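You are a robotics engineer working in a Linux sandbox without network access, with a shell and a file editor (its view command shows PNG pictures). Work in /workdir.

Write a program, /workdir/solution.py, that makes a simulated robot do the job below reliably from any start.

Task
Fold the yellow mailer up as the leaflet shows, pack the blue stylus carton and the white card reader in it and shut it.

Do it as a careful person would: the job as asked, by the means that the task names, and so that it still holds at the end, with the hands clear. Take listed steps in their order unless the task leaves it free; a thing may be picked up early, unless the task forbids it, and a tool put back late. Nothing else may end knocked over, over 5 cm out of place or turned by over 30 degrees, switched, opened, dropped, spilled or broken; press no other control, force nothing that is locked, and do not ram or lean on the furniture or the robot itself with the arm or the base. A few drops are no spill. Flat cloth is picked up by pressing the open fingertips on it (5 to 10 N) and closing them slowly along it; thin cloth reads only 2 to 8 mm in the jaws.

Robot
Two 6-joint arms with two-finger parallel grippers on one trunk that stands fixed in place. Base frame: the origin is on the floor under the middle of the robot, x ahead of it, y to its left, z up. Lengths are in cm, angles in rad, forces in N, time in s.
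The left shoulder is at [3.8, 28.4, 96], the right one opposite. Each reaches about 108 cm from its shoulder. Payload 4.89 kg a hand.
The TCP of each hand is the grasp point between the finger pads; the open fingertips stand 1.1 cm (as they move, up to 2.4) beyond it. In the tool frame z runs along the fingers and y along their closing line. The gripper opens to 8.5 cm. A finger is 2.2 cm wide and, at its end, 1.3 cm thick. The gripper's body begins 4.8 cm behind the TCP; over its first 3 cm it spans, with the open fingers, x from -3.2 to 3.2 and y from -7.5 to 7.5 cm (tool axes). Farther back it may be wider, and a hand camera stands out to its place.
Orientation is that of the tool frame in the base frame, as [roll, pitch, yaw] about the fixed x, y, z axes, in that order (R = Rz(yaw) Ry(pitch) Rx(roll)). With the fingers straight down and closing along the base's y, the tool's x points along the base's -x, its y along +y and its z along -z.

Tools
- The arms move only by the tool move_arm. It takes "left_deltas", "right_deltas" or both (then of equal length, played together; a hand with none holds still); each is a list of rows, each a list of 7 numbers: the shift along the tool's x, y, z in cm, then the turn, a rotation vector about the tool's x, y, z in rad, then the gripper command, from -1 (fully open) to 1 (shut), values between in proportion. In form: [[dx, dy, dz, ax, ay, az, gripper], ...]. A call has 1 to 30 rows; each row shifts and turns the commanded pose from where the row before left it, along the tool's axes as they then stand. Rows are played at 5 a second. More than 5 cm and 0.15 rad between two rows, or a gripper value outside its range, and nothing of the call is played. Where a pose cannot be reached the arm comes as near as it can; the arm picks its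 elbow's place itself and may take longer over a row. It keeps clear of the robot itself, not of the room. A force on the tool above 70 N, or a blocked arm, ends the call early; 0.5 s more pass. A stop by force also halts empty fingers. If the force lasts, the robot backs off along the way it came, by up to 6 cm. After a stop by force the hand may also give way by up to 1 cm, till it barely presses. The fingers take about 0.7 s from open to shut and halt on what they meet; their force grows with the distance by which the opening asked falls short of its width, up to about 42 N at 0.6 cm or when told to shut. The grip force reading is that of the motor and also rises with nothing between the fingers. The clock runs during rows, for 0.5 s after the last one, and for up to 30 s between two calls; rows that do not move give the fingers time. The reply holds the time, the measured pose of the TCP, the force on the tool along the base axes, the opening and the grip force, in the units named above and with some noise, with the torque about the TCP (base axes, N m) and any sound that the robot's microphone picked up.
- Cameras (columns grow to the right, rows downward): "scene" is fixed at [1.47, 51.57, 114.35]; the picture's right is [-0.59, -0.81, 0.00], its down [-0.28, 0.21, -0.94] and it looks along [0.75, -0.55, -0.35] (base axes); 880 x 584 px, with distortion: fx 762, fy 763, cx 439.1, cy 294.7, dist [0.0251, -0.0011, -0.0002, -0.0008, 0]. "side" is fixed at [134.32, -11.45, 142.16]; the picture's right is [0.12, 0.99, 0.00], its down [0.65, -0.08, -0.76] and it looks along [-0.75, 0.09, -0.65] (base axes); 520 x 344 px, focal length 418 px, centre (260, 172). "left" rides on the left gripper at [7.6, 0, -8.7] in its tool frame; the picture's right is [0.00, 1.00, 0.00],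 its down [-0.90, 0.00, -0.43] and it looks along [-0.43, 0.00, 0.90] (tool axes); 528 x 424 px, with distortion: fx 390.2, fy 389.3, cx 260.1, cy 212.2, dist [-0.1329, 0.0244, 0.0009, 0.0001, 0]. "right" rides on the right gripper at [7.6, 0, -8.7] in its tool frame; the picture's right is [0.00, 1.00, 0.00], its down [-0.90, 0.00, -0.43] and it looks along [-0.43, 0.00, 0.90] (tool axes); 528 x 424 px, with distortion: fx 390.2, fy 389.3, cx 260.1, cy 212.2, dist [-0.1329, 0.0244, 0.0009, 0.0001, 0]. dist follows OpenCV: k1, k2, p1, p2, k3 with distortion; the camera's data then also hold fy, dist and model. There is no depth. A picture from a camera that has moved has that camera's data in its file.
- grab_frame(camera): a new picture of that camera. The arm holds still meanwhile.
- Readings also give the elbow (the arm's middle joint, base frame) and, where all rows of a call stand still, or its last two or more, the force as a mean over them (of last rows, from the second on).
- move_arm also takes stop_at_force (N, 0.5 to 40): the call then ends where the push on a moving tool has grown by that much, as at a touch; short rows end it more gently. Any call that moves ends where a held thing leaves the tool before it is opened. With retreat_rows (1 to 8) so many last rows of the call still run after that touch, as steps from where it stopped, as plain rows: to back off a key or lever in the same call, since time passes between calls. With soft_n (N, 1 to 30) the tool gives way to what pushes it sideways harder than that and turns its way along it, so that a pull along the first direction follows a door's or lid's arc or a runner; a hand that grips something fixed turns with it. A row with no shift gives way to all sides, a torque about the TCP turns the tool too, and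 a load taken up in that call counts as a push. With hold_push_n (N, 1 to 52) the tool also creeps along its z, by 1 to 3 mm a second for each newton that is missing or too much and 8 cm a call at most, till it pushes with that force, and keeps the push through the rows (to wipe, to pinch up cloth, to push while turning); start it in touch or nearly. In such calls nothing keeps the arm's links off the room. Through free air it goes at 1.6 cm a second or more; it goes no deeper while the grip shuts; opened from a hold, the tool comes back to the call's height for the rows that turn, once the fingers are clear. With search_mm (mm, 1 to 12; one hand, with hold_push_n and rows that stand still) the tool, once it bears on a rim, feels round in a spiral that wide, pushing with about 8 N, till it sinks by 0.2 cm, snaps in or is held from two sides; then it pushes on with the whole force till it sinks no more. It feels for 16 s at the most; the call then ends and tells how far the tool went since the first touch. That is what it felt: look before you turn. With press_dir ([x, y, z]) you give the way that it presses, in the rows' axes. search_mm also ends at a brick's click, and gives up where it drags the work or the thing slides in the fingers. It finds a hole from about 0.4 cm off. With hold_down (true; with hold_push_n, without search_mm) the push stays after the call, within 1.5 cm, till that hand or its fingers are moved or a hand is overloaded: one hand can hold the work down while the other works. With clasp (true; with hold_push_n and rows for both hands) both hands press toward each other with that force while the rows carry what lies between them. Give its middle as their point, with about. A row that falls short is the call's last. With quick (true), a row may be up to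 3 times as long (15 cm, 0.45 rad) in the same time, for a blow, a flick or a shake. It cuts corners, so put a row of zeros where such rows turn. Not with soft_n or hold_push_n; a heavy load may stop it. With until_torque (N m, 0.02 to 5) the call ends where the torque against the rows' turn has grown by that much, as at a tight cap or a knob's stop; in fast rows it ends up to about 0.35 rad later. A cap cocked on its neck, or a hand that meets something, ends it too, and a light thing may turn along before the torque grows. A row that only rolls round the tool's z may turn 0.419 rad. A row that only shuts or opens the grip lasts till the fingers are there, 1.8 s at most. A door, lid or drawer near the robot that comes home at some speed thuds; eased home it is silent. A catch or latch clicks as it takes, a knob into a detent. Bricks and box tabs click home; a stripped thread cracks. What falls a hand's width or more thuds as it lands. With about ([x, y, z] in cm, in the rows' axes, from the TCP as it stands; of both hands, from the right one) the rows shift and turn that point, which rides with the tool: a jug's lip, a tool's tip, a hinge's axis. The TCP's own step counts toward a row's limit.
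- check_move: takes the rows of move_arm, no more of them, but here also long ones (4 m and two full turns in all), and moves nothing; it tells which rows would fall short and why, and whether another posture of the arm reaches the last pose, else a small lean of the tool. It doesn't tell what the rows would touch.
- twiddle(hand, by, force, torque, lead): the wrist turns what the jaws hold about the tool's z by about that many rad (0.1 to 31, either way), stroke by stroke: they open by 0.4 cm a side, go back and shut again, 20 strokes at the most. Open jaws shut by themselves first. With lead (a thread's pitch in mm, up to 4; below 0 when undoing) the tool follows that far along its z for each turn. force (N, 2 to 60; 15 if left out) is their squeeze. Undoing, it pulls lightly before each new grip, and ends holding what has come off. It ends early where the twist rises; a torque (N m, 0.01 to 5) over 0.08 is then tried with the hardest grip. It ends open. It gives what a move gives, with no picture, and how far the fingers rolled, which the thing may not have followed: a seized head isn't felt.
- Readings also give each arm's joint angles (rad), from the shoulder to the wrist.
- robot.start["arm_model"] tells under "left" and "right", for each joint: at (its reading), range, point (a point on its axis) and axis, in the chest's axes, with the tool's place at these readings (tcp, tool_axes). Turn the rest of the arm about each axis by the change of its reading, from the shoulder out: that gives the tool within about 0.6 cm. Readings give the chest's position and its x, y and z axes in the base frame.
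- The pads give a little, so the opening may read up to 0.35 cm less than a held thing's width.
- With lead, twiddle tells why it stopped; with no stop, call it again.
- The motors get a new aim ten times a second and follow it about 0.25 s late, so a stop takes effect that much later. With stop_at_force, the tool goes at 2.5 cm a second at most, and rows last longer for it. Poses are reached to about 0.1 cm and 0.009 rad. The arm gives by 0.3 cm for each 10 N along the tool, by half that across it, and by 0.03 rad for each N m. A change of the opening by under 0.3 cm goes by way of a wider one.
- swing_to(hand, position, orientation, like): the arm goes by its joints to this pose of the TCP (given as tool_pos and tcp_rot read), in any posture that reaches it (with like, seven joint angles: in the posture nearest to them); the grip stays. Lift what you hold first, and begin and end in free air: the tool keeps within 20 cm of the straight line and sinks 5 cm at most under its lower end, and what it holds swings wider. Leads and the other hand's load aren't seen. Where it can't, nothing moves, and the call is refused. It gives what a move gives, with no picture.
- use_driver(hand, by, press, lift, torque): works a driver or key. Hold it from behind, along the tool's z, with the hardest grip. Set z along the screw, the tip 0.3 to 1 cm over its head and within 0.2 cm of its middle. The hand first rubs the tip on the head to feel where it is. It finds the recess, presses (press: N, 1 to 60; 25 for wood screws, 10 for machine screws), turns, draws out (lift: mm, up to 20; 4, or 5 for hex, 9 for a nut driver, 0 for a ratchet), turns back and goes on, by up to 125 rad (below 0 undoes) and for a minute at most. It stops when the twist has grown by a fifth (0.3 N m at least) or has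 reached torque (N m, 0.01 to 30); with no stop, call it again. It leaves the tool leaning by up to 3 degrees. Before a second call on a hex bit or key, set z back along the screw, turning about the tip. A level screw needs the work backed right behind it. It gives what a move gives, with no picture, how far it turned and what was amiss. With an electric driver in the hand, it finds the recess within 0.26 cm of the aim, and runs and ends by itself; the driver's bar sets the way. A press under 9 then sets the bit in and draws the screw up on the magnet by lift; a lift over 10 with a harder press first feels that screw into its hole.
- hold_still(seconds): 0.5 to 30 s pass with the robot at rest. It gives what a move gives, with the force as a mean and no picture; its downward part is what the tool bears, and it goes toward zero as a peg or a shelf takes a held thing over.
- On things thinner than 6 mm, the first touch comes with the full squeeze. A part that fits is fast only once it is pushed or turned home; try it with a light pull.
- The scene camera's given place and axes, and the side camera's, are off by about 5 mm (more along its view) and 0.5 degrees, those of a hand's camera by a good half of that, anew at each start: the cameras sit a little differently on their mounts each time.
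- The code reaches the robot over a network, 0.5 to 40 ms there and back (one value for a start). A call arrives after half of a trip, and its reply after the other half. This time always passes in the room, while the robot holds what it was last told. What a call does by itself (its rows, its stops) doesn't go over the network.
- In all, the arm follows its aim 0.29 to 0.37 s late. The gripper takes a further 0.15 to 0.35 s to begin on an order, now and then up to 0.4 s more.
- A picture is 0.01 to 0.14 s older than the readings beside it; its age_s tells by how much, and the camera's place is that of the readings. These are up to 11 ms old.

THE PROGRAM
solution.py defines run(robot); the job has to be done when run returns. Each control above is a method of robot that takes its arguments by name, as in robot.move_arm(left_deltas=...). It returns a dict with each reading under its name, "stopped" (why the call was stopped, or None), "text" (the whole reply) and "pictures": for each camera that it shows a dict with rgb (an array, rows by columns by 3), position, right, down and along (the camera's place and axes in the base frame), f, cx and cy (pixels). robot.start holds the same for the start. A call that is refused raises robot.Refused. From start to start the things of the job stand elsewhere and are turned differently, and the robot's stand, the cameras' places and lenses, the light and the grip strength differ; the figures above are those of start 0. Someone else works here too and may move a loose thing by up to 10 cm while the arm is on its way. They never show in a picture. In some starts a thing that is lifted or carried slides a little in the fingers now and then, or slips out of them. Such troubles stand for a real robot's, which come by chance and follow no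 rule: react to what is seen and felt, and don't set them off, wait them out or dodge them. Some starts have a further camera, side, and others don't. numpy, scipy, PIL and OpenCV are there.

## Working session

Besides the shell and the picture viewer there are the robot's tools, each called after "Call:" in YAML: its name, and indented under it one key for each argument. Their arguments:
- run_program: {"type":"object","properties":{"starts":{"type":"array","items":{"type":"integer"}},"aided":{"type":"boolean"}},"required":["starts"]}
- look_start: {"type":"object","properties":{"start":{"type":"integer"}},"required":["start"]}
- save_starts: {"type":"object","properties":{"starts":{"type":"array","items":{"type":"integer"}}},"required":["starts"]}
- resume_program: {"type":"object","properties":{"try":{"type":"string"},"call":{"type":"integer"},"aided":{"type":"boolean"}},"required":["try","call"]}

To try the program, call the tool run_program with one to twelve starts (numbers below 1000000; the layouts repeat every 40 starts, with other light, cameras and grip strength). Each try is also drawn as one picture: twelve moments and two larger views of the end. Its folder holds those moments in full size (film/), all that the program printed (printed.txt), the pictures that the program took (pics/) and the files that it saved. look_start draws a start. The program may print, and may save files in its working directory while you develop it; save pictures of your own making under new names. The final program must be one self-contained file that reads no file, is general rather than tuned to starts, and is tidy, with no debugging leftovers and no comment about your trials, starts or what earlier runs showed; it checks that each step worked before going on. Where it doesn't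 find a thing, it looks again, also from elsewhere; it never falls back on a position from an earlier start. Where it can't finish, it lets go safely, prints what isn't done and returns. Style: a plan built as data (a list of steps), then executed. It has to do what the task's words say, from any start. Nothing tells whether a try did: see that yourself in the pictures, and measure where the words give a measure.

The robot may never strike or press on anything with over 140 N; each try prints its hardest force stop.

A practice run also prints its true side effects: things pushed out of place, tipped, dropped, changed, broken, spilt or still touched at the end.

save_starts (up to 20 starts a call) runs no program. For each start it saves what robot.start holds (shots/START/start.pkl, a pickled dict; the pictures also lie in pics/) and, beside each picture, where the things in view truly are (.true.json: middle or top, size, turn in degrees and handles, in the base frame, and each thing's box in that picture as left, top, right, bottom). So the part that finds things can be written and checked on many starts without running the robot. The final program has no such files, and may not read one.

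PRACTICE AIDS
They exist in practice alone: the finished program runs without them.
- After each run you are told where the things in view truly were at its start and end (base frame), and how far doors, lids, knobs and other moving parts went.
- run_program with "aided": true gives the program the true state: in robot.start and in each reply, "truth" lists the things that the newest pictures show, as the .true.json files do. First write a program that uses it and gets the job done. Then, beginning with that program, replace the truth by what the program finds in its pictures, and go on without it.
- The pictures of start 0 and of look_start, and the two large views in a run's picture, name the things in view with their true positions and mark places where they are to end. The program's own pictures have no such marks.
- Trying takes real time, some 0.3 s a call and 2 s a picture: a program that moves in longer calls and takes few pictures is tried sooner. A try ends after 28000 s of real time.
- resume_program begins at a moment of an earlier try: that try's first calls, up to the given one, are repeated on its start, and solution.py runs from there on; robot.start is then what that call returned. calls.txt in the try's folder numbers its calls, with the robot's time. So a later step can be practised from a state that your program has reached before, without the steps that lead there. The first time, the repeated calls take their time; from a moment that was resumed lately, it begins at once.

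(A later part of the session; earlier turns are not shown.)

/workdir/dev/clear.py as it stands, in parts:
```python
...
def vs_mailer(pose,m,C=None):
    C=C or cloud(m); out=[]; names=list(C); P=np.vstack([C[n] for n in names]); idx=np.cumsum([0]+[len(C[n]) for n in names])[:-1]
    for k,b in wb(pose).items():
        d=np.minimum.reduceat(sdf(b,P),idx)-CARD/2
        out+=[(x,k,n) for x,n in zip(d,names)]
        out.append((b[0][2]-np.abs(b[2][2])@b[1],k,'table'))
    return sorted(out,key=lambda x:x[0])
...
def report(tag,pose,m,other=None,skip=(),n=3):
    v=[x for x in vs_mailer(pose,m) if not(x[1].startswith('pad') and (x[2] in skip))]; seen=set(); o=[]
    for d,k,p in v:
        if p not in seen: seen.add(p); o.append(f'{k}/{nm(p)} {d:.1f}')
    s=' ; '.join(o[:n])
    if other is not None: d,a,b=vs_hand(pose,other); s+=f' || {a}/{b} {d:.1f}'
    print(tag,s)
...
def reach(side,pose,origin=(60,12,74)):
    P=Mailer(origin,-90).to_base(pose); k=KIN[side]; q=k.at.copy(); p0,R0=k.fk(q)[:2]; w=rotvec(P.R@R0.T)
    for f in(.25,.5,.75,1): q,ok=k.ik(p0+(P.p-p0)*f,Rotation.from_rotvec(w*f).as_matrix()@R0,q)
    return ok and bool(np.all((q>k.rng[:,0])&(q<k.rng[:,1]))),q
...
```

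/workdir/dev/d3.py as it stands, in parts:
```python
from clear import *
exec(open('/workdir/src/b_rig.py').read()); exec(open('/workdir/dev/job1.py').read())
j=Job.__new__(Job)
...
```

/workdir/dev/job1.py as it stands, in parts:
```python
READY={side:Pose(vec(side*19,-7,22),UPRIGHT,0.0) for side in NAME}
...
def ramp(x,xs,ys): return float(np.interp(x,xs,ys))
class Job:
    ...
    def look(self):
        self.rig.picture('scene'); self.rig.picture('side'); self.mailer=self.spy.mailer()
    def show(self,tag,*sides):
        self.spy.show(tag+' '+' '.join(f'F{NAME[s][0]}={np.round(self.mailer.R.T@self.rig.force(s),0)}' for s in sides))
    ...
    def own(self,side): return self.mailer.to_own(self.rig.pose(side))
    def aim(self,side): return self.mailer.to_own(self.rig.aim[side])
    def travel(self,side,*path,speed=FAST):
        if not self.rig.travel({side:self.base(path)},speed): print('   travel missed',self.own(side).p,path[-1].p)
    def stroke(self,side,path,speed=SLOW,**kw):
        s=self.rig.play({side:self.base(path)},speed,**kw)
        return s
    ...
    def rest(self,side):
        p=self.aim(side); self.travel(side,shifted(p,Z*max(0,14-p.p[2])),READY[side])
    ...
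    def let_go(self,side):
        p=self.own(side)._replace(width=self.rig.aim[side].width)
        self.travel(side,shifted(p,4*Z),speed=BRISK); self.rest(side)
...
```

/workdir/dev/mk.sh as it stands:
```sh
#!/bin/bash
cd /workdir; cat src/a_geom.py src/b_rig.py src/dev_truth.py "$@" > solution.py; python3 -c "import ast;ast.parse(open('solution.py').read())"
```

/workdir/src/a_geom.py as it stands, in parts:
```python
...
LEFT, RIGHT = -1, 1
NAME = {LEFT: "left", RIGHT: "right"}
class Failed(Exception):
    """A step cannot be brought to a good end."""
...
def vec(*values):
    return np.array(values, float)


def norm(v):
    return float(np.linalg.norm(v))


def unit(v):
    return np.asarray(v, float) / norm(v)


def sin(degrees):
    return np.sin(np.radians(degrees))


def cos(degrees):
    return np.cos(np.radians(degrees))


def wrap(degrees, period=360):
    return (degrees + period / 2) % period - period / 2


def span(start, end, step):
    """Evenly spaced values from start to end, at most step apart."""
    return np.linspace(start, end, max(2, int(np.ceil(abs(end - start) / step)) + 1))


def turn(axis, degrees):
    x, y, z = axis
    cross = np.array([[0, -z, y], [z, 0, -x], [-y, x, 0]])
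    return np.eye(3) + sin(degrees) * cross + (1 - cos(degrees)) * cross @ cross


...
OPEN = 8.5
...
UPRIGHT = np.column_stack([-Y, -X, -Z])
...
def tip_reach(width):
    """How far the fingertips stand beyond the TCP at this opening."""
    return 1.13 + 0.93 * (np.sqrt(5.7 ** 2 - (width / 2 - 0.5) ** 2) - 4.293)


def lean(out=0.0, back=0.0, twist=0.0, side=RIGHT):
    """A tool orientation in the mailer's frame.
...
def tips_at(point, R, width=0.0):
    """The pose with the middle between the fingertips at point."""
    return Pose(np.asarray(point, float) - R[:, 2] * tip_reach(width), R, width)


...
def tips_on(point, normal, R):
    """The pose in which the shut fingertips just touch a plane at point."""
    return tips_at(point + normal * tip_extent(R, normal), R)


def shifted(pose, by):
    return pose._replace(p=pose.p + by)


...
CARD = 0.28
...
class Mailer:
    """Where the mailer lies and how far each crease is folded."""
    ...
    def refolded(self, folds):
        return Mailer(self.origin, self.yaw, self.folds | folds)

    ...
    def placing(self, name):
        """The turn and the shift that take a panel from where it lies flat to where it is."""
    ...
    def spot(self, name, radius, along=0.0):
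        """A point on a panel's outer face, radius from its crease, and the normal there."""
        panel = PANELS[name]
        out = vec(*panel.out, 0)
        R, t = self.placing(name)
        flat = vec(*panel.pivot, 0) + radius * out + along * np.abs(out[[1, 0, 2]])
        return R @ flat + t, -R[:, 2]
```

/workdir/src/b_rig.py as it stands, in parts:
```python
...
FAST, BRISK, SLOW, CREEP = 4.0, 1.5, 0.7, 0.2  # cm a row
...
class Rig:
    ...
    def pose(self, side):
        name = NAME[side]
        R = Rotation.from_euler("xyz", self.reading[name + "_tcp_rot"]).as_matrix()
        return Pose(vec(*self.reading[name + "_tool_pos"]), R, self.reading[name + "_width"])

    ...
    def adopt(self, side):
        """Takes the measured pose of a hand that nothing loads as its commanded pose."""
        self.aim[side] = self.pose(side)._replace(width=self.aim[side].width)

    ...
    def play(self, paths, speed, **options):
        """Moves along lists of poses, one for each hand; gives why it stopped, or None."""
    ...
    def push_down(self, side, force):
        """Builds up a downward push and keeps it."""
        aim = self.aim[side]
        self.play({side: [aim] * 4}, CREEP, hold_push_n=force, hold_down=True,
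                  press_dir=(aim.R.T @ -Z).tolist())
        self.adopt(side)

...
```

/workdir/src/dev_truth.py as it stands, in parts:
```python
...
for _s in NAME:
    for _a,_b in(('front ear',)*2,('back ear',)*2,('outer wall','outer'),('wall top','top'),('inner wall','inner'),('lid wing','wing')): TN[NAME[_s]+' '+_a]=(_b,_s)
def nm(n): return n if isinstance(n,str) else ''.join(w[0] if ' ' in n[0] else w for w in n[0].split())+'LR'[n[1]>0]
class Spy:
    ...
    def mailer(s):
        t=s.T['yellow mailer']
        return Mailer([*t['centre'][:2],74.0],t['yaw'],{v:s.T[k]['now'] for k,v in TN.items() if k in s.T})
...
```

```bash
cd /workdir
cat >> dev/job1.py <<'E'
    def item(self,name):
        self.look(); t=self.spy.T[name]; return vec(*t['centre'][:2],74.0),t['yaw']
    def draw_in(self,name,height):
        c,yaw=self.item(name); d=c[:2]-(6,-42); r=norm(d)
        if r<89: return
        out=vec(*unit(d),0); R=turn(np.cross(out,Z),ramp(r,(88,106),(10,40)))@turn(Z,np.degrees(np.arctan2(out[1],out[0]))-90)@UPRIGHT
        P=tips_on(c+height*Z,Z,R); way=unit(vec(72,-10,74)-c); way=way*(r-85)/-(way@out)
        print(self.rig.travel({RIGHT:[shifted(P,14*Z-6*out),shifted(P,1*Z)]}))
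        self.rig.play({RIGHT:[shifted(P,-.25*Z)]*3},.4); self.show('on it',RIGHT)
        self.rig.play({RIGHT:[shifted(P,way-.25*Z)]*2},1.0); self.show('drawn',RIGHT)
        self.rig.travel({RIGHT:[shifted(P,way+20*Z)]}); print('   wanted',c+way,'got',self.item(name))
    def fetch(self,name,across,width,v,twist):
        c,yaw=self.item(name); R=turn(Z,wrap(yaw+across,180)-90)@UPRIGHT
        P=tips_at(c+.5*Z,R,width)._replace(width=min(OPEN,width+3))
        self.rig.travel({RIGHT:[shifted(P,14*Z),shifted(P,3*Z)]}); self.rig.play({RIGHT:[P]+[P._replace(width=0)]*6},SLOW); self.show(f'grip {self.rig.pose(RIGHT).width}',RIGHT)
        self.rig.adopt(RIGHT); self.rig.travel({RIGHT:[shifted(self.rig.aim[RIGHT],14*Z)]}); self.mailer=self.spy.mailer()
        Q=tips_at((0,v,.5+CARD),lean(0,0,twist),width)._replace(width=0)
        self.travel(RIGHT,shifted(Q,vec(20,-4,13)),shifted(Q,vec(0,-2,11)),shifted(Q,vec(0,-.5,7))); self.stroke(RIGHT,[shifted(Q,1.2*Z)],BRISK)
        self.stroke(RIGHT,[shifted(Q,-.4*Z)],CREEP,stop_at_force=4); self.show(f'set {self.own(RIGHT).p-Q.p}',RIGHT)
        A=self.aim(RIGHT)._replace(width=width+.8); self.stroke(RIGHT,[A]*4); self.travel(RIGHT,shifted(A,vec(0,-.3,7)),shifted(A,vec(0,-3,12)),speed=BRISK); self.where(name)
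    def where(self,name):
        c,yaw=self.item(name); m=self.mailer; self.show(f'{name} {m.R.T@(c-m.origin)} {wrap(yaw-m.yaw,180):.0f} z {self.spy.T[name]["centre"][2]}')
    def push_back(self):
        P=lambda v,z: tips_at((0,v-1.1,z),lean(0,-12),5)
        self.travel(RIGHT,P(-2.1,10),P(-2.1,1.0),speed=BRISK); self.stroke(RIGHT,[P(1.6,1.0)]*2,.4); self.show('pushed',RIGHT); self.travel(RIGHT,P(.5,1),P(0,12),speed=BRISK); self.where('blue stylus carton')
    def pack(self):
        self.draw_in('white card reader',1.6); self.draw_in('blue stylus carton',1.7)
        self.fetch('blue stylus carton',0,3.2,0,90); self.push_back()
        self.fetch('white card reader',90,6.6,-1.1,0); self.rest(RIGHT)
    def beside_lid(self,side,u,height,behind,width,out=50):
        """fingers astride the lid, the rear pad so far behind it"""
        m=self.mailer; p,n=m.spot('lid',height,side*u); R=m.placing('lid')[0]@turn(X,-90)@lean(out,0,90,side)
        return tips_at(p+n*(behind-width/2),R,width)
    def hold_lid(self,side):
        P=lambda u,h,b,w: self.beside_lid(side,u,h,b,w)
        self.travel(side,shifted(P(16,6,1.4,3),8*Z),P(14,4,1.4,3)); self.travel(side,P(5.5,1.9,1.4,3),speed=BRISK)
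        self.stroke(side,[P(5.5,1.9,0,CARD)._replace(width=0)]*5); self.show(f'lid held {self.rig.pose(side).width}',side)
    def tuck_paths(self,side):
        m=self.mailer; R=lean(0,0,90,side); U=side*1.5; a0=m.folds['tuck']-14
        rear,n=m.spot('lid',9,U)
        def G(a,open_):
            p,normal=m.refolded({'tuck':a}).spot('tuck',3.4,U)
            if not open_: return tips_on(p,normal,R)
            w=rear[1]+ramp(a,(100,150),(.9,0))-p[1]; return tips_at(p+Y*w/2,R,w)
        return [G(a,0) for a in span(a0,72,8)],[G(a,1) for a in span(82,174,6)]
    def fold_tuck(self,side):
        push,squeeze=self.tuck_paths(side)
        self.travel(side,shifted(push[0],vec(side*14,0,8)),shifted(push[0],6*Z),push[0]); self.stroke(side,push); self.show('pushed',side)
        self.stroke(side,squeeze[:1]*3+squeeze); self.show('squeezed',side)
        for i in range(2):
            self.stroke(side,[squeeze[-1]._replace(width=0)]*6); self.show(f'flat {self.rig.pose(side).width}',side)
            E=squeeze[-1]; O=tips_at(E.p+E.R[:,2]*tip_reach(E.width)-Y*(6.2-E.width)/2,E.R,6.2)
            self.stroke(side,[O]*4,.5); self.show('open',side)
            break
        self.travel(side,shifted(O,.5*Y),shifted(O,vec(0,.5,7)),speed=BRISK); self.travel(side,shifted(O,vec(side*16,0,7))); self.look(); self.show('tuck')
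    def wing_path(self,side):
        m=self.mailer; name=('wing',side)
        return [tips_on(*m.refolded({name:a}).spot(name,3.2,5.8),lean(45,0,90,side)) for a in span(m.folds[name]-20,130,8)]
    def fold_wing(self,side):
        path=self.wing_path(side)
        self.travel(side,shifted(path[0],vec(side*9,0,9)),shifted(path[0],vec(side*4,0,0)),path[0]); self.stroke(side,path); self.show('wing pushed',side)
        P=lambda u,b,w: self.beside_lid(side,u,5.0,b,w,45)
        self.stroke(side,[shifted(path[-1],side*6*X),P(12.5,.9,4)],BRISK); self.show('back off',side)
        self.stroke(side,[P(4.8,.9,4)]); self.show('in',side)
        self.stroke(side,[P(4.8,0,.6)]+[P(4.8,0,.6)._replace(width=0)]*5,.35); self.show(f'flat {self.rig.pose(side).width}',side)
    def leave_lid(self,side,u=4.8,h=5.0,out=45,w=6.2):
        P=lambda u,b,w: self.beside_lid(side,u,h,b,w,out)
        self.stroke(side,[P(u,0,1)]*2+[P(u,0,w)]*3,.35); self.show('opened',side)
        self.travel(side,P(u,.8,w+.8),P(15,.8,w+.8),speed=BRISK); self.travel(side,shifted(P(17,.8,w+.8),6*Z)); self.look(); self.show('left lid')
    def steady(self,side):
        R=lean(35,0,90,side); P=tips_on(vec(side*9.4,-1,6.08),Z,R)
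        self.travel(side,shifted(P,vec(side*6,0,8)),shifted(P,Z)); self.stroke(side,[shifted(P,-.2*Z)],CREEP*2); self.rig.push_down(side,15); self.show('steady',side)
    def close_path(self,side):
        m=self.mailer; lean0=90-m.folds['back']; out=[]
        for tilt in span(m.folds['lid']-lean0-8,90,3.5):
            k=m.refolded({'lid':tilt+lean0,'tuck':ramp(tilt,(35,52,68,76),(90,108,108,90))}); R=lean(0,ramp(tilt,(20,55),(0,-25)),90,side); fore=-np.cross(R[:,2],X)*np.sign(np.cross(R[:,2],X)[1])
            p,n=k.spot('lid',9.97-1.9,side*1.5); q,qn=k.spot('tuck',0,side*1.5)
            w=(q-p)@qn/(fore@qn) if tilt>25 else 8
            w=min(7.5,w+ramp(tilt,(25,42,70,80),(4,0,0,2.5)))
            out.append((k,tips_at(p+fore*w/2,R,w)))
        return out
    def close(self,side):
        path=[p for k,p in self.close_path(side)]
        self.travel(side,shifted(path[0],vec(side*12,0,7)),shifted(path[0],6*Z),path[0])
        for i in range(0,len(path),5): self.stroke(side,path[i:i+5],.5); self.show(f' c{i}',side)
        for d in(.3,.7):
            self.stroke(side,[shifted(path[-1],-d*Z)]*3,.3); self.show(f'pressed',side)
        self.stroke(side,[shifted(path[-1],1*Z)]*3,.3); self.show(f'lifted',side)
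        self.stroke(side,[shifted(path[-1],8*Z)]*3,.7); self.show(f'lifted',side)
E
cat > dev/d4.py <<'E'
from clear import *
exec(open('/workdir/src/b_rig.py').read()); exec(open('/workdir/dev/job1.py').read())
j=Job.__new__(Job)
F={'front':86,'back':84,'lid':1,'tuck':16}
for s in NAME: F|={(n,s):90 for n in('front ear','back ear','outer','top','inner')}
j.mailer=m=Mailer((0,0,0),0,F)
H=j.beside_lid(1,5.5,1.9,0,CARD); report(f'H {reach(1,H)[0]}',H,m.refolded({'tuck':175}),skip=['lid',('wing',1)])
a,b=j.tuck_paths(-1)
for P,t in zip(a[::3]+b[::4],list(span(2,72,8))[::3]+list(span(82,174,6))[::4]): report(f'T {t:.0f} {reach(-1,P)[0]} w{P.width:.1f}',P,m.refolded({'tuck':t}),H,n=2)
j.mailer=m=m.refolded({'tuck':93})
for P,t in list(zip(j.wing_path(-1),span(-20,130,8)))[::4]: report(f'W {t:.0f} {reach(-1,P)[0]}',P,m.refolded({('wing',-1):t}),H,n=2)
L=j.beside_lid(-1,4.8,5,0,.6,45); report(f'L {reach(-1,L)[0]}',L,m.refolded({('wing',-1):176}),H,skip=['lid',('wing',-1)])
R=j.beside_lid(1,4.8,5,0,.6,45); report(f'R',R,m.refolded({('wing',-1):176,('wing',1):176}),L,skip=['lid',('wing',1)])
j.mailer=m=m.refolded({('wing',-1):92,('wing',1):92})
S=tips_on(vec(-9.4,-1,6.08),Z,lean(35,0,90,-1)); print('S low corner',[S.p+S.R[:,2]*tip_reach(0)+S.R[:,0]*x for x in(-1.1,1.1)])
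for k,P in j.close_path(1)[::3]: report(f'C {k.folds["lid"]:.0f} {k.folds["tuck"]:.0f} {reach(1,P)[0]} w{P.width:.1f}',P,k,S,n=3)
for n,Q in(('carton',tips_at((0,0,.78),lean(0,0,90),4)),('reader',tips_at((0,-1.1,.78),lean(),7.4)),('push',tips_at((0,.5,1),lean(0,-12),5)),('push0',tips_at((0,-3.2,1),lean(0,-12),5))): report(n,Q,Mailer((0,0,0),0,F),skip=['base'])
E
cd dev; python3 d4.py
```

```text
H True palm0/wingR -1.0 ; knuckle-/lid 0.0 ; link+/tuck 0.2
T 2 True w0.0 pad_b-/tuck -0.1 ; pad-/lid 3.3 || pad-/box 10.0
T 25 True w0.0 pad_b-/tuck 0.0 ; pad+/lid 3.4 || pad-/box 10.0
T 49 True w0.0 pad-/tuck 0.0 ; pad+/lid 3.0 || link+/box 10.0
T 72 True w0.0 pad-/tuck 0.0 ; pad+/lid 2.7 || pad+/link+ 9.5
T 82 True w4.2 pad-/tuck -0.1 ; pad+/lid 1.2 || pad-/link+ 9.1
T 105 True w4.2 pad-/tuck 0.0 ; pad+/lid 0.7 || pad-/link+ 8.4
T 128 True w3.4 pad-/tuck 0.1 ; pad+/lid 0.3 || pad-/pad_b+ 7.6
T 151 True w2.1 pad+/lid -0.1 ; pad+/tuck -0.1 || pad-/pad+ 6.8
T 174 True w0.8 pad+/lid -0.1 ; pad+/tuck -0.1 || pad-/pad+ 6.4
W -20 True pad_b-/wingL -0.4 ; pad_b-/lid 2.4 || pad-/pad- 14.7
W 12 True pad_b-/wingL 0.0 ; pad-/lid 2.5 || pad-/pad- 15.6
W 43 True pad_b-/wingL 0.1 ; pad+/lid 2.4 || pad+/pad+ 15.5
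W 75 True pad-/wingL 0.1 ; pad_b+/lid 2.1 || pad+/pad+ 14.2
W 106 True pad+/wingL 0.0 ; link+/tuck 1.8 || pad+/pad+ 12.6
L True link-/tuck -0.3 ; knuckle+/wingL -0.0 ; knuckle+/lid -0.0 || pad+/pad- 9.3
R link+/tuck -0.3 ; knuckle-/wingR -0.0 ; knuckle-/lid -0.0 || pad+/pad- 8.0
S low corner [array([-8.5 , -1.  ,  7.34]), array([-10.3 ,  -1.  ,   6.08])]
C -7 90 True w7.5 pad-/lid -0.4 ; pad-/tuck -0.4 ; link-/wingR 4.7 || box/box 8.2
C 3 90 True w7.5 pad-/lid -0.1 ; pad-/tuck -0.1 ; link-/wingR 4.8 || box/box 8.1
C 14 90 True w7.5 pad-/lid 0.0 ; pad-/tuck 0.3 ; link-/wingR 4.8 || box/box 8.1
C 24 90 True w7.5 pad-/lid 0.0 ; pad-/tuck 0.6 ; link-/wingR 4.9 || box/box 7.9
C 34 90 True w7.5 pad-/lid 0.0 ; pad-/tuck 0.7 ; link-/wingR 5.0 || box/box 7.4
C 44 94 True w5.0 pad-/lid 0.0 ; pad+/tuck 0.4 ; link-/wingR 5.0 || box/box 7.2
C 55 105 True w3.0 pad-/lid 0.0 ; pad+/tuck 0.0 ; pad+/front 4.4 || box/box 7.0
C 65 108 True w2.5 pad+/tuck 0.0 ; pad-/lid 0.0 ; pad+/front 3.2 || box/box 7.0
C 75 105 True w2.3 pad+/tuck 0.0 ; pad-/lid 0.0 ; pad+/front 1.9 || box/box 7.1
C 86 90 True w4.9 pad-/lid 0.0 ; pad+/front 1.0 ; pad-/tuck 1.5 || box/outer- 7.7
C 96 90 True w4.8 pad-/lid 0.0 ; pad+/front 1.1 ; pad-/tuck 1.6 || box/outer- 7.4
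carton outer-/lid -0.5 ; knuckle+/front 0.3 ; wrist1/tuck 0.5
reader outer+/innerL 0.6 ; outer-/innerR 0.6 ; outer+/topL 0.6
push outer+/innerL 0.6 ; outer-/innerR 0.6 ; outer-/topR 0.6
push0 link-/front -0.8 ; outer+/innerL 0.7 ; outer-/innerR 0.7
```

```bash
cd /workdir; python3 - <<'E'
s=open('dev/job1.py').read()
s=s.replace("P=lambda v,z: tips_at((0,v-1.1,z),lean(0,-12),5)","P=lambda v,z: tips_at((0,v-1.1,z),lean(0,ramp(v,(-2,1.6),(4,-8))),5)")
s=s.replace("P(-2.1,10),P(-2.1,1.0)","P(-1.9,10),P(-1.9,1.0)").replace("self.fetch('blue stylus carton',0,3.2,0,90)","self.fetch('blue stylus carton',0,3.2,.2,90)")
a=s.index("    def hold_lid"); b=s.index("    def wing_path")
s=s[:a]+"""    def hold_lid(self,side):
        P=lambda h,w: self.beside_lid(side,2.5,h,w/2-CARD/2,w,0)
        self.travel(side,shifted(P(19,5),side*12*X),P(19,5)); self.travel(side,P(8.8,5),speed=BRISK)
        self.stroke(side,[P(8.8,0)]*5); self.show(f'lid held {self.rig.pose(side).width}',side)
    def tuck_path(self,side):
        m=self.mailer; R=lambda a: lean(10,ramp(a,(80,130),(0,-12)),90,side)
        return [tips_on(*m.refolded({'tuck':a}).spot('tuck',3.4,side*1.5),R(a)) for a in span(-14,134,8)]
    def fold_tuck(self,side):
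        P=lambda h,w: self.beside_lid(side,2.5,h,w/2-CARD/2,w,0)
        path=self.tuck_path(side); self.stroke(side,[P(8.8,5)]*4); self.travel(side,P(17,5),speed=BRISK)
        self.travel(side,shifted(path[0],4*Z),path[0]); self.stroke(side,path+path[-1:]); self.show('pushed',side)
        self.stroke(side,path[:6:-2]+[shifted(path[7],3*Z)],BRISK); self.travel(side,shifted(path[7],vec(side*14,0,4))); self.look(); self.show('tuck')
"""+s[b:]
s=s.replace("P=lambda u,b,w: self.beside_lid(side,u,5.0,b,w,45)","P=lambda u,b,w: self.beside_lid(side,u,4.2,b,w,48)").replace("P(4.8,","P(5.2,").replace("u=4.8,h=5.0,out=45","u=5.2,h=4.2,out=48")
s=s.replace("R=lean(35,0,90,side); P=tips_on(vec(side*9.4,-1,6.08),Z,R)","R=lean(20,0,90,side); P=tips_at(vec(side*9.4,-1,5.92),R)")
s=s.replace("ramp(tilt,(35,52,68,76),(90,108,108,90))","ramp(tilt,(25,52,68,76),(65,108,108,90))").replace("k.spot('lid',9.97-1.9,side*1.5)","k.spot('lid',9.97-ramp(tilt,(25,55),(1.7,2.2)),side*1.5)").replace("ramp(tilt,(25,42,70,80),(4,0,0,2.5))","ramp(tilt,(25,36,70,80),(4,0,0,2.5))").replace("ramp(tilt,(20,55),(0,-25))","ramp(tilt,(10,40),(0,-25))")
open('dev/job1.py','w').write(s)
E
cat > dev/d4.py <<'E'
from clear import *
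exec(open('/workdir/src/b_rig.py').read()); exec(open('/workdir/dev/job1.py').read())
j=Job.__new__(Job)
F={'front':86,'back':84,'lid':1,'tuck':0}
for s in NAME: F|={(n,s):90 for n in('front ear','back ear','outer','top','inner')}
j.mailer=m=Mailer((0,0,0),0,F)
H=j.beside_lid(-1,2.5,8.8,0,CARD,0); report(f'H {reach(-1,H)[0]}',H,m,skip=['lid','tuck'],n=2)
for P,t in list(zip(j.wing_path(1),span(-20,130,8)))[::6]: report(f'W {t:.0f} {reach(1,P)[0]}',P,m.refolded({('wing',1):t}),H,n=2)
R=j.beside_lid(1,5.2,4.2,0,.6,48); report(f'R',R,m.refolded({('wing',1):176,'tuck':134}),H,skip=['lid',('wing',1)],n=4)
for P,t in list(zip(j.tuck_path(-1),span(-14,134,8)))[::6]: report(f'T {t:.0f} {reach(-1,P)[0]}',P,m.refolded({'tuck':t}),R,n=2)
j.mailer=m=m.refolded({('wing',-1):92,('wing',1):92})
S=tips_at(vec(-9.4,-1,5.92),lean(20,0,90,-1))
for k,P in j.close_path(1)[5::2]: report(f'C {k.folds["lid"]:.0f} {k.folds["tuck"]:.0f} {reach(1,P)[0]} w{P.width:.1f} {vs_mailer(S,k)[2][0]:.1f}',P,k,S,n=2)
E
cd dev; python3 d4.py; cd ..; cat > dev/r.py <<'E'
def run(robot):
  try:
    j=Job(robot); j.show('')
    for s in NAME: j.rig.aim[s]=j.rig.aim[s]._replace(width=0)
    j.pack(); j.look(); j.show('packed')
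    j.hold_lid(LEFT); j.fold_wing(RIGHT); j.fold_tuck(LEFT); j.fold_wing(LEFT); j.leave_lid(LEFT); j.steady(LEFT); j.leave_lid(RIGHT); j.close(RIGHT); j.rest(RIGHT); j.let_go(LEFT); j.look(); j.show('end')
  except Failed as e: print('FAILED',e)
E
dev/mk.sh dev/job1.py dev/r.py
```

```text
H True knuckle+/tuck -0.0 ; link+/lid 2.5
W -20 True pad_b+/wingR -0.4 ; pad_b+/lid 2.4 || box/box 10.3
W 27 True pad_b+/wingR 0.1 ; pad-/lid 2.6 || box/box 11.4
W 75 True pad+/wingR 0.1 ; pad_b-/lid 2.1 || box/box 9.9
W 122 True pad-/wingR 0.1 ; knuckle-/lid 1.3 || box/box 7.4
R link+/tuck -0.4 ; knuckle-/wingR -0.0 ; knuckle-/lid 0.0 ; pad-/back 3.2 || box/box 6.9
T -14 True pad_b-/tuck -0.4 ; pad-/lid 3.0 || pad-/link- 8.6
T 33 True pad_b-/tuck 0.0 ; pad+/lid 3.2 || pad-/link+ 8.9
T 79 True pad-/tuck 0.0 ; pad_b+/lid 2.5 || pad+/link+ 7.8
T 126 True pad+/tuck 0.0 ; pad_b+/lid 1.9 || pad+/pad+ 6.3
C 10 65 True w7.5 0.0 pad-/lid 0.0 ; pad-/tuck 0.1 || box/box 5.3
C 17 65 True w7.5 0.0 pad-/lid 0.0 ; pad-/tuck 0.3 || box/box 5.2
C 24 65 True w7.5 0.0 pad-/lid 0.0 ; pad-/tuck 0.3 || box/box 5.0
C 31 65 True w7.5 0.0 pad-/lid 0.0 ; pad-/tuck 0.4 || box/box 4.8/workdir/src/a_geom.py:72: RuntimeWarning: invalid value encountered in sqrt
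  return 1.13 + 0.93 * (np.sqrt(5.7 ** 2 - (width / 2 - 0.5) ** 2) - 4.293)
numpy/linalg/_linalg.py:2431: RuntimeWarning: invalid value encountered in det
  r = _umath_linalg.det(a, signature=signature)
Traceback (most recent call last):
  File "/workdir/dev/d4.py", line 13, in <module>
    for k,P in j.close_path(1)[5::2]: report(f'C {k.folds["lid"]:.0f} {k.folds["tuck"]:.0f} {reach(1,P)[0]} w{P.width:.1f} {vs_mailer(S,k)[2][0]:.1f}',P,k,S,n=2)
                                                                                             ~~~~~^^^^^
  File "/workdir/dev/clear.py", line 60, in reach
    for f in(.25,.5,.75,1): q,ok=k.ik(p0+(P.p-p0)*f,Rotation.from_rotvec(w*f).as_matrix()@R0,q)
                                 ~~~~^^^^^^^^^^^^^^^^^^^^^^^^^^^^^^^^^^^^^^^^^^^^^^^^^^^^^^^^^^
  File "<string>", line 20, in ik
  File "scipy/spatial/transform/_rotation.pyx", line 1159, in scipy.spatial.transform._rotation.Rotation.from_matrix
numpy.linalg.LinAlgError: SVD did not converge
```

```bash
cd /workdir; python3 - <<'E'
s=open('dev/job1.py').read()
a=s.index("    def close_path"); b=s.index("    def close(")
s=s[:a]+"""    def close_path(self,side):
        m=self.mailer; lean0=90-m.folds['back']; out=[]
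        for tilt in[*span(m.folds['lid']-lean0-10,42,5),*span(44,58,1.5),*span(60,90,3)]:
            k=m.refolded({'lid':tilt+lean0,'tuck':ramp(tilt,(44,58),(56,108))})
            p,q=k.spot('lid',7.4,side*1.5)[0],k.spot('tuck',2.9,side*1.5)[0]
            back=np.clip(np.degrees(np.arctan2(q[2]-p[2],p[1]-q[1])),-30,10)
            w=min(8,norm(p-q)+ramp(tilt,(32,44,67,76),(3,0,0,2.5))); fore=vec(0,-cos(back),sin(back))
            out.append((k,tips_at(p+fore*w/2,lean(0,back,90,side),w)))
        return out
"""+s[b:]
s=s.replace("u,4.2,b,w,48","u,3.7,b,w,48").replace("h=4.2","h=3.7")
open('dev/job1.py','w').write(s)
E
cd dev; sed -i 's/5.2,4.2/5.2,3.7/; s/\[5::2\]/[::3]/' d4.py; python3 d4.py | tail -13; cd ..; dev/mk.sh dev/job1.py dev/r.py
```

```text
T 126 True pad+/tuck 0.0 ; pad_b+/lid 1.9 || pad+/pad+ 6.6
C -9 56 True w8.0 0.0 pad-/lid -0.2 ; pad-/tuck -0.2 || box/box 6.1
C 5 56 True w8.0 0.0 pad-/lid 0.0 ; pad-/tuck 0.4 || box/box 5.4
C 20 56 True w8.0 0.0 pad-/lid 0.1 ; pad-/tuck 1.0 || box/box 5.2
C 34 56 True w8.0 0.0 pad-/lid 0.1 ; pad+/tuck 1.0 || box/box 4.9
C 48 56 True w5.5 0.0 pad+/tuck -0.4 ; pad-/lid 0.1 || box/box 4.6
C 53 66 True w4.7 0.0 pad+/tuck 0.0 ; pad-/lid 0.1 || box/box 4.5
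C 57 82 True w4.3 0.0 pad+/tuck 0.0 ; pad-/lid 0.1 || box/box 4.3
C 61 98 True w3.8 0.0 pad+/tuck 0.0 ; pad-/lid 0.1 || box/box 4.2
C 66 108 True w3.5 0.0 pad+/tuck 0.0 ; pad-/lid 0.1 || box/box 4.6
C 75 108 True w4.0 0.0 pad-/lid 0.1 ; pad+/front 0.4 || box/box 5.1
C 84 108 True w6.0 0.0 pad-/lid 0.1 ; pad+/front 1.0 || box/outer- 6.1
C 93 108 True w6.0 0.0 pad-/lid 0.1 ; pad+/front 1.3 || box/outer- 5.9
```

Call:
resume_program:
  try: "runs/028_start5"
  call: 193
  aided: true

```text
start 5: the program ran to its end; ended at 610 s after 107 calls; force stops 0; side effects: none; picture: runs/029_start5/film.png
truly, at the start (base frame, cm): yellow mailer middle [63.9, 6.0, 74.1], turned -26.0 degrees; blue stylus carton middle [102.6, -7.3, 74.8], turned -114.0 degrees; yellow mailer inside top [64.1, 6.3, 74.3], turned -26.0 degrees; white card reader middle [87.1, 9.8, 74.8], turned -92.0 degrees; yellow mailer right front ear middle [70.0, -5.9, 74.1], turned to -0.0 degrees (shut 90.0, open 0.0); yellow mailer front wall middle [60.4, -1.2, 74.1], turned to 0.0 degrees (shut 90.0, open 0.0); yellow mailer right outer wall middle [74.4, 0.8, 74.1], turned to -0.0 degrees (shut 90.0, open 0.0); yellow mailer right wall top middle [77.3, -0.7, 74.1], turned to -0.0 degrees (shut 90.0, open 0.0); yellow mailer right inner wall middle [80.2, -2.0, 74.1], turned to -0.0 degrees (shut 90.0, open 0.0); yellow mailer left lid wing middle [62.1, 24.6, 74.1], turned to 0.0 degrees (shut 90.0, open 0.0); yellow mailer tuck flap middle [74.2, 27.0, 74.1], turned to -0.0 degrees (shut 90.0, open 0.0); yellow mailer left front ear middle [50.8, 3.6, 74.1], turned to -0.0 degrees (shut 90.0, open 0.0); yellow mailer lid middle [70.9, 20.3, 74.1], turned to -0.0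 degrees (shut 90.0, open 0.0); magnifying glass middle [66.5, -56.6, 82.9], turned -131.0 degrees; yellow mailer left back ear middle [57.7, 17.8, 74.1], turned to 0.0 degrees (shut 90.0, open 0.0); yellow mailer right back ear middle [77.0, 8.3, 74.1], turned to 0.0 degrees (shut 90.0, open 0.0)
truly, at the end (base frame, cm): yellow mailer middle [78.8, 5.4, 75.3], turned 84.0 degrees; blue stylus carton middle [78.6, 5.5, 76.3], turned 84.0 degrees; yellow mailer inside top [78.4, 5.5, 75.4], turned 84.0 degrees; white card reader middle [83.5, -2.7, 74.8], turned -64.0 degrees; yellow mailer right wall top middle [78.4, 14.2, 81.2], turned to 51.5 degrees (shut 90.0, open 0.0); yellow mailer right lid wing middle [69.8, 16.2, 83.7], turned to -0.0 degrees (shut 90.0, open 0.0); yellow mailer tuck flap middle [65.9, 6.8, 90.5], turned to 16.1 degrees (shut 90.0, open 0.0); yellow mailer lid middle [68.8, 6.5, 83.7], turned to -1.2 degrees (shut 90.0, open 0.0); yellow mailer right inner wall middle [78.8, 13.0, 78.7], turned to 112.0 degrees (shut 90.0, open 0.0); yellow mailer right front ear middle [82.5, 13.6, 79.3], turned to 89.2 degrees (shut 90.0, open 0.0); yellow mailer right outer wall middle [79.1, 14.3, 78.1], turned to 89.4 degrees (shut 90.0, open 0.0); yellow mailer right back ear middle [75.4, 14.4, 77.6], turned to 89.2 degrees (shut 90.0, open 0.0); yellow mailer front wall middle [83.9, 4.9, 79.3], turned to 75.7 degrees (shut 90.0, open 0.0); yellow mailer back wall middle [72.5, 6.1, 76.7], turned to 75.4 degrees (shut 90.0, open 0.0); yellow mailer left wall top middle [76.6, -3.0, 81.2], turned to 51.3 degrees (shut 90.0, open 0.0); yellow mailer left inner wall middle [77.3, -2.0, 78.7], turned to 112.0 degrees (shut 90.0, open 0.0)
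truly, parts that move: yellow mailer right front ear turns from 90 (shut) to 0 (open) degrees: -0 at the start, -0 to 90 on the way, 89.2 at the end; yellow mailer front wall turns from 90 (shut) to 0 (open) degrees: 0 at the start, 0 to 86.1 on the way, 75.7 at the end; yellow mailer right outer wall turns from 90 (shut) to 0 (open) degrees: -0 at the start, -0 to 90.5 on the way, 89.4 at the end; yellow mailer right wall top turns from 90 (shut) to 0 (open) degrees: -0 at the start, -0 to 91 on the way, 51.5 at the end; yellow mailer right inner wall turns from 90 (shut) to 0 (open) degrees: -0 at the start, -0 to 122.7 on the way, 112 at the end; yellow mailer left lid wing turns from 90 (shut) to 0 (open) degrees: 0 at the start, 0 to 0.2 on the way, 0.1 at the end; yellow mailer tuck flap turns from 90 (shut) to 0 (open) degrees: -0 at the start, -0 to 16.1 on the way, 16.1 at the end; yellow mailer left front ear turns from 90 (shut) to 0 (open) degrees: -0 at the start, -0 to 90.1 on the way, 89.2 at the end
m can: row 1 (row 1: the arm would meet the other arm; short by 0.4 cm and 0.0 rad)
   travel missed [ 6.75  1.95 19.45] [16.22  5.46 11.07]
   ! 87 right hand out of reach, approached as far as the arm can: row 1 (row 1: the arm is stretched; short by 1.7 cm and 0.122 rad)
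   travel missed [ 6.76  1.95 19.45] [18.22  5.46 17.07]
#89 left lid  
   ! 90 right hand out of reach, approached as far as the arm can: row 1 (row 1: the arm would meet the other arm; short by 2.8 cm and 0.105 rad)
   travel missed [ 6.73  1.95 19.38] [ 1.5   6.27 14.36]
   ! 91 right hand out of reach, approached as far as the arm can: row 1 (row 1: the arm would meet the other arm; short by 0.5 cm and 0.017 rad)
#91  c0 Fr=[-1.  0. -0.] 
   ! 92 right hand out of reach, approached as far as the arm can: row 3 (row 3: the arm would meet the other arm; short by 0.3 cm and 0.0 rad)
#92  c5 Fr=[ 0.  0. -1.] 
   ! 93 right hand out of reach, approached as far as the arm can: row 2 (row 2: the arm would meet the other arm; short by 0.3 cm and 0.0 rad)
#93  c10 Fr=[-0.  1. -0.] 
#94  c15 Fr=[-0. -0. -1.] 
#95  c20 Fr=[-1. -0. -0.] 
   ! 96 right hand out of reach, approached as far as the arm can: row 3 (row 3: the arm is stretched; short by 0.4 cm and 0.035 rad)
#96  c25 Fr=[-0.  0.  0.] 
   ! 97 right hand out of reach, approached as far as the arm can: row 1 (row 1: the arm would meet the other arm; short by 0.4 cm and 0.0 rad)
#97  c30 Fr=[ 1. -0.  0.] 
   ! 98 right hand out of reach, approached as far as the arm can: row 1 (row 1: the arm would meet the other arm; short by 0.4 cm and 0.0 rad)
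#98  c35 Fr=[0. 0. 1.] 
#99 pressed Fr=[ 0. -0. -1.] 
#100 pressed Fr=[-0.  1. -0.] 
#101 lifted Fr=[-1. -0.  0.] 
   ! 102 right hand out of reach, approached as far as the arm can: row 1 (row 1: the arm would meet the other arm; short by 0.7 cm and 0.0 rad)
#102 lifted Fr=[ 1. -0. -1.] 
   ! 103 right hand out of reach, approached as far as the arm can: row 2 (row 2: the arm would meet the other arm; short by 1.6 cm and 0.14 rad)
   travel missed [ 6.71  2.21 19.28] [19. -7. 22.]
   ! 104 left hand out of reach, approached as far as the arm can: row 1 (row 1: the arm would meet the other arm; short by 1.3 cm and 0.0 rad)
   travel missed [-11.43  22.27  26.77] [-11.43  22.27  30.77]
   ! 105 left hand out of reach, approached as far as the arm can: row 2 (row 2: the arm would meet the other arm; short by 2.0 cm and 0.14 rad)
   travel missed [-11.43  22.27  26.77] [-19.  -7.  22.]
#107 end
```

```bash
cd /workdir; head -32 runs/029_start5/printed.txt | cut -c1-200
```

```text
#2   tuck=16 feL=89 beL=89 outerL=90 topL=85 innerL=95 feR=89 outerR=90 topR=90 innerR=89 @ 60.7 12.1 74.1 -87.0 0
True
#6 on it Fr=[ 0. -0.  4.] front=86 back=84 beR=89
#7 drawn Fr=[-0.  1.  3.] 
   wanted [81.19 -2.31 74.  ] got (array([81.3, -2.4, 74. ]), -56.0)
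True
#14 on it Fr=[-0.  0.  5.] 
#15 drawn Fr=[0. 3. 8.] 
   wanted [84.43 -8.9  74.  ] got (array([85.3, -8.8, 74. ]), -114.0)
#22 grip 3.15 Fr=[-0. -0. -1.] 
#26 set [ 0.01 -0.    0.11] Fr=[ 0. -1.  0.] 
#30 blue stylus carton [0.11 0.09 0.  ] 0 z 87.5  front=82 back=82 topL=82 innerL=98 topR=82 innerR=97 @ 57.9 11.9 86.4 -87.0 0
#32 pushed Fr=[-0.  0.  1.] front=80 back=80 topL=71 innerL=108 topR=71 innerR=108 @ 58.1 12.0 74.6 -177.0 3
#35 blue stylus carton [0.01 0.1  0.  ] 0 z 86.8  front=77 back=77 topL=59 innerL=104 topR=59 innerR=106 @ 56.6 11.9 85.7 -177.0 2
#39 grip 3.17 Fr=[ 1. -2. 28.] topL=53 innerL=111 topR=53 innerR=111 @ 81.6 -2.1 75.7 -147.0 0
#43 set [-0.09  0.08  1.69] Fr=[-0.  0.  2.] topR=55 innerR=108 @ 81.0 -1.3 75.8 123.0 0
#47 white card reader [-4.5   0.42  0.  ] 0 z 74.8  front=76 back=75 topR=52 innerR=112 @ 79.9 1.6 88.0 123.0 3
   ! 48 right hand out of reach, approached as far as the arm can: row 9 (row 9: joint 3 at its end (1 is at the shoulder); short by 1.8 cm and 0.122 rad)
   ! 48 heard: thud
   travel missed [10.99 -3.77 19.6 ] [19. -7. 22.]
#50 packed  topL=51 @ 78.8 5.4 75.3 84.0 13
   ! 51 left hand out of reach, approached as far as the arm can: row 7 (row 7: the arm would meet the other arm; short by 1.3 cm and 0.052 rad)
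   travel missed [ 0.37 18.93 24.39] [-2.5  12.36 26.06]
   ! 52 left hand out of reach, approached as far as the arm can: row 1 (row 1: the arm would meet the other arm; short by 1.5 cm and 0.07 rad)
   travel missed [ 0.36 18.92 24.39] [-2.5   9.58 16.24]
   ! 53 left hand out of reach, approached as far as the arm can: row 1 (row 1: the arm would meet the other arm; short by 0.7 cm and 0.035 rad)
#53 lid held 4.73 Fl=[ 1. -0.  0.] 
   ! 54 right hand out of reach, approached as far as the arm can: row 1 (row 1: joint 3 at its end (1 is at the shoulder); short by 2.7 cm and 0.14 rad)
   travel missed [ 7.26  2.51 19.6 ] [11.86 10.76 12.32]
   ! 55 right hand out of reach, approached as far as the arm can: row 1 (row 1: joint 3 at its end (1 is at the shoulder); short by 0.7 cm and 0.052 rad)
   ! 56 right hand out of reach, approached as far as the arm can: row 2 (row 2: the arm would meet the other arm; short by 0.4 cm and 0.0 rad)
#56 wing pushed Fr=[ 1. -0. -0.] 
```

View /workdir/runs/029_start5/film.png

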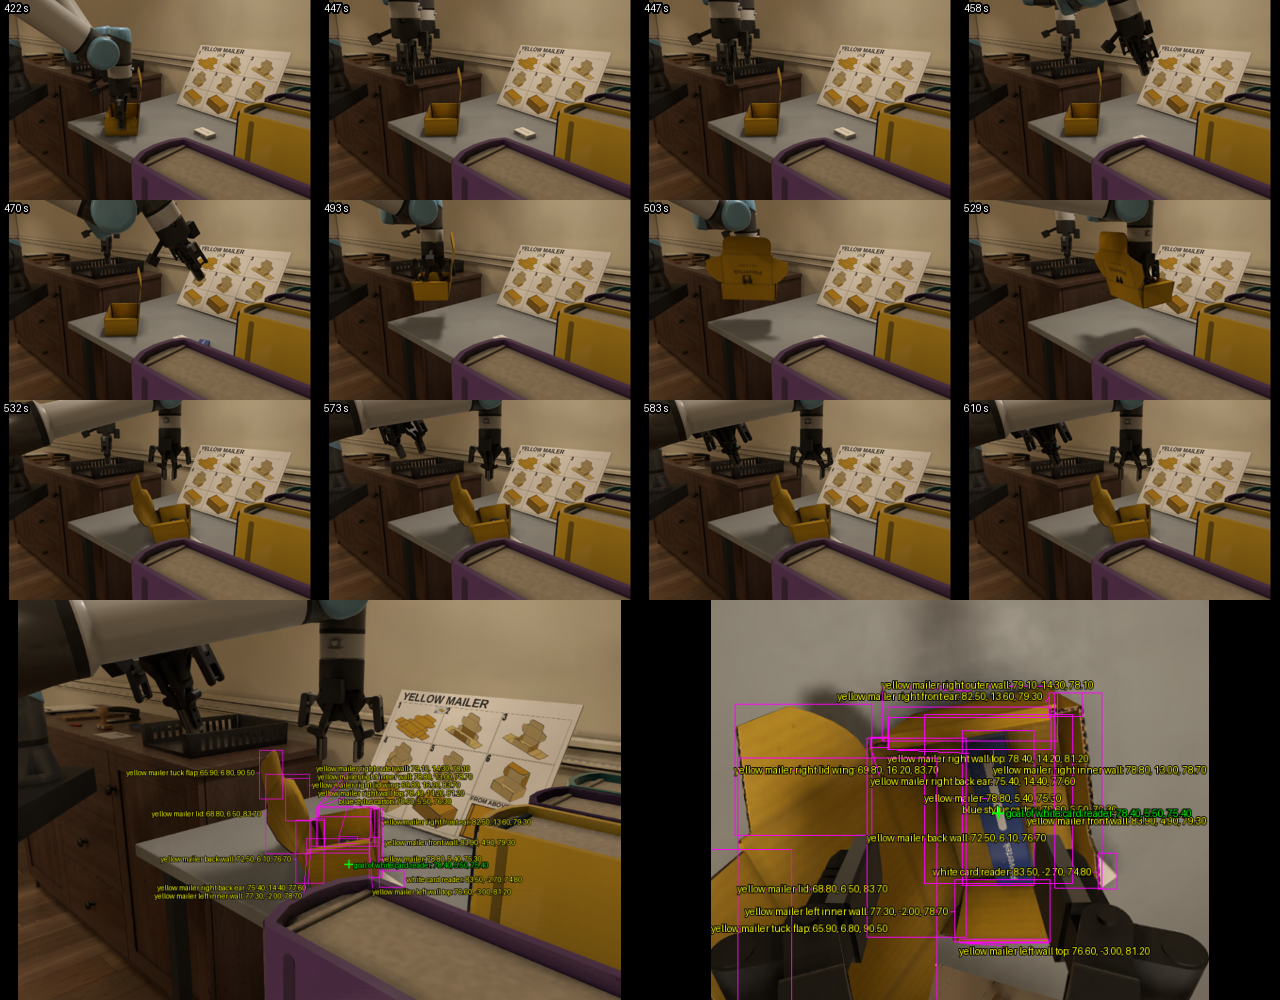

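```bash
cd /workdir
python3 - <<'E'
s=open('dev/job1.py').read()
s=s.replace("print('   travel missed',self.own(side).p,path[-1].p)","raise Failed(f'travel missed {self.own(side).p} {path[-1].p}')")
a=s.index("    def fetch"); b=s.index("    def beside_lid")
s=s[:a]+"""    def fetch(self,name,across,width,v,twist,back,grip,fall):
        c,yaw=self.item(name); R=turn(Z,wrap(yaw+across,180)-90)@lean(0,back)
        P=tips_at(c+grip*Z,R,width)._replace(width=min(OPEN,width+3))
        self.rig.travel({RIGHT:[shifted(P,14*Z),shifted(P,3*Z)]}); self.rig.play({RIGHT:[P]+[P._replace(width=0)]*6},SLOW); self.show(f'grip {self.rig.pose(RIGHT).width}',RIGHT)
        self.rig.adopt(RIGHT); self.rig.travel({RIGHT:[shifted(self.rig.aim[RIGHT],14*Z)]}); self.mailer=self.spy.mailer()
        Q=tips_at((0,v,grip+CARD+fall),lean(0,back,twist),width)._replace(width=0)
        self.travel(RIGHT,shifted(Q,vec(20,-4,13)),shifted(Q,vec(0,-2,11)),shifted(Q,vec(0,-.5,7))); self.stroke(RIGHT,[shifted(Q,1.2*Z)],BRISK)
        self.stroke(RIGHT,[Q,Q],CREEP,stop_at_force=4); self.show(f'set {self.own(RIGHT).p-Q.p}',RIGHT)
        A=self.aim(RIGHT)._replace(width=width+.6); self.stroke(RIGHT,[A]*4); self.show(f'open {self.rig.pose(RIGHT).width}',RIGHT); self.travel(RIGHT,shifted(A,vec(0,-.3,7)),shifted(A,vec(0,-3,12)),speed=BRISK); self.where(name)
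    def where(self,name):
        c,yaw=self.item(name); m=self.mailer; self.show(f'{name} {m.R.T@(c-m.origin)} {wrap(yaw-m.yaw,180):.0f} z {self.spy.T[name]["centre"][2]}')
        if self.spy.T[name]["centre"][2]>75.5: raise Failed(name)
    def nudge(self):
        P=lambda v,z: tips_at((0,v+1.05,z),lean(0,-17),5)
        self.travel(RIGHT,P(-1,12),P(1.8,6),P(1.8,1.0),speed=BRISK); self.stroke(RIGHT,[P(-.15,1.0)]*2,.4); self.show('pushed',RIGHT); self.travel(RIGHT,P(.5,1),P(-1,12),speed=BRISK); self.where('blue stylus carton')
    def pack(self):
        self.draw_in('white card reader',1.6); self.draw_in('blue stylus carton',1.7)
        self.fetch('blue stylus carton',0,3.2,-.8,90,0,.8,.8); self.nudge()
        self.fetch('white card reader',90,6.6,2.55,0,-17,.7,.1); self.rest(RIGHT)
"""+s[b:]
open('dev/job1.py','w').write(s)
E
dev/mk.sh dev/job1.py dev/r.py
```

```text
(no output)
```

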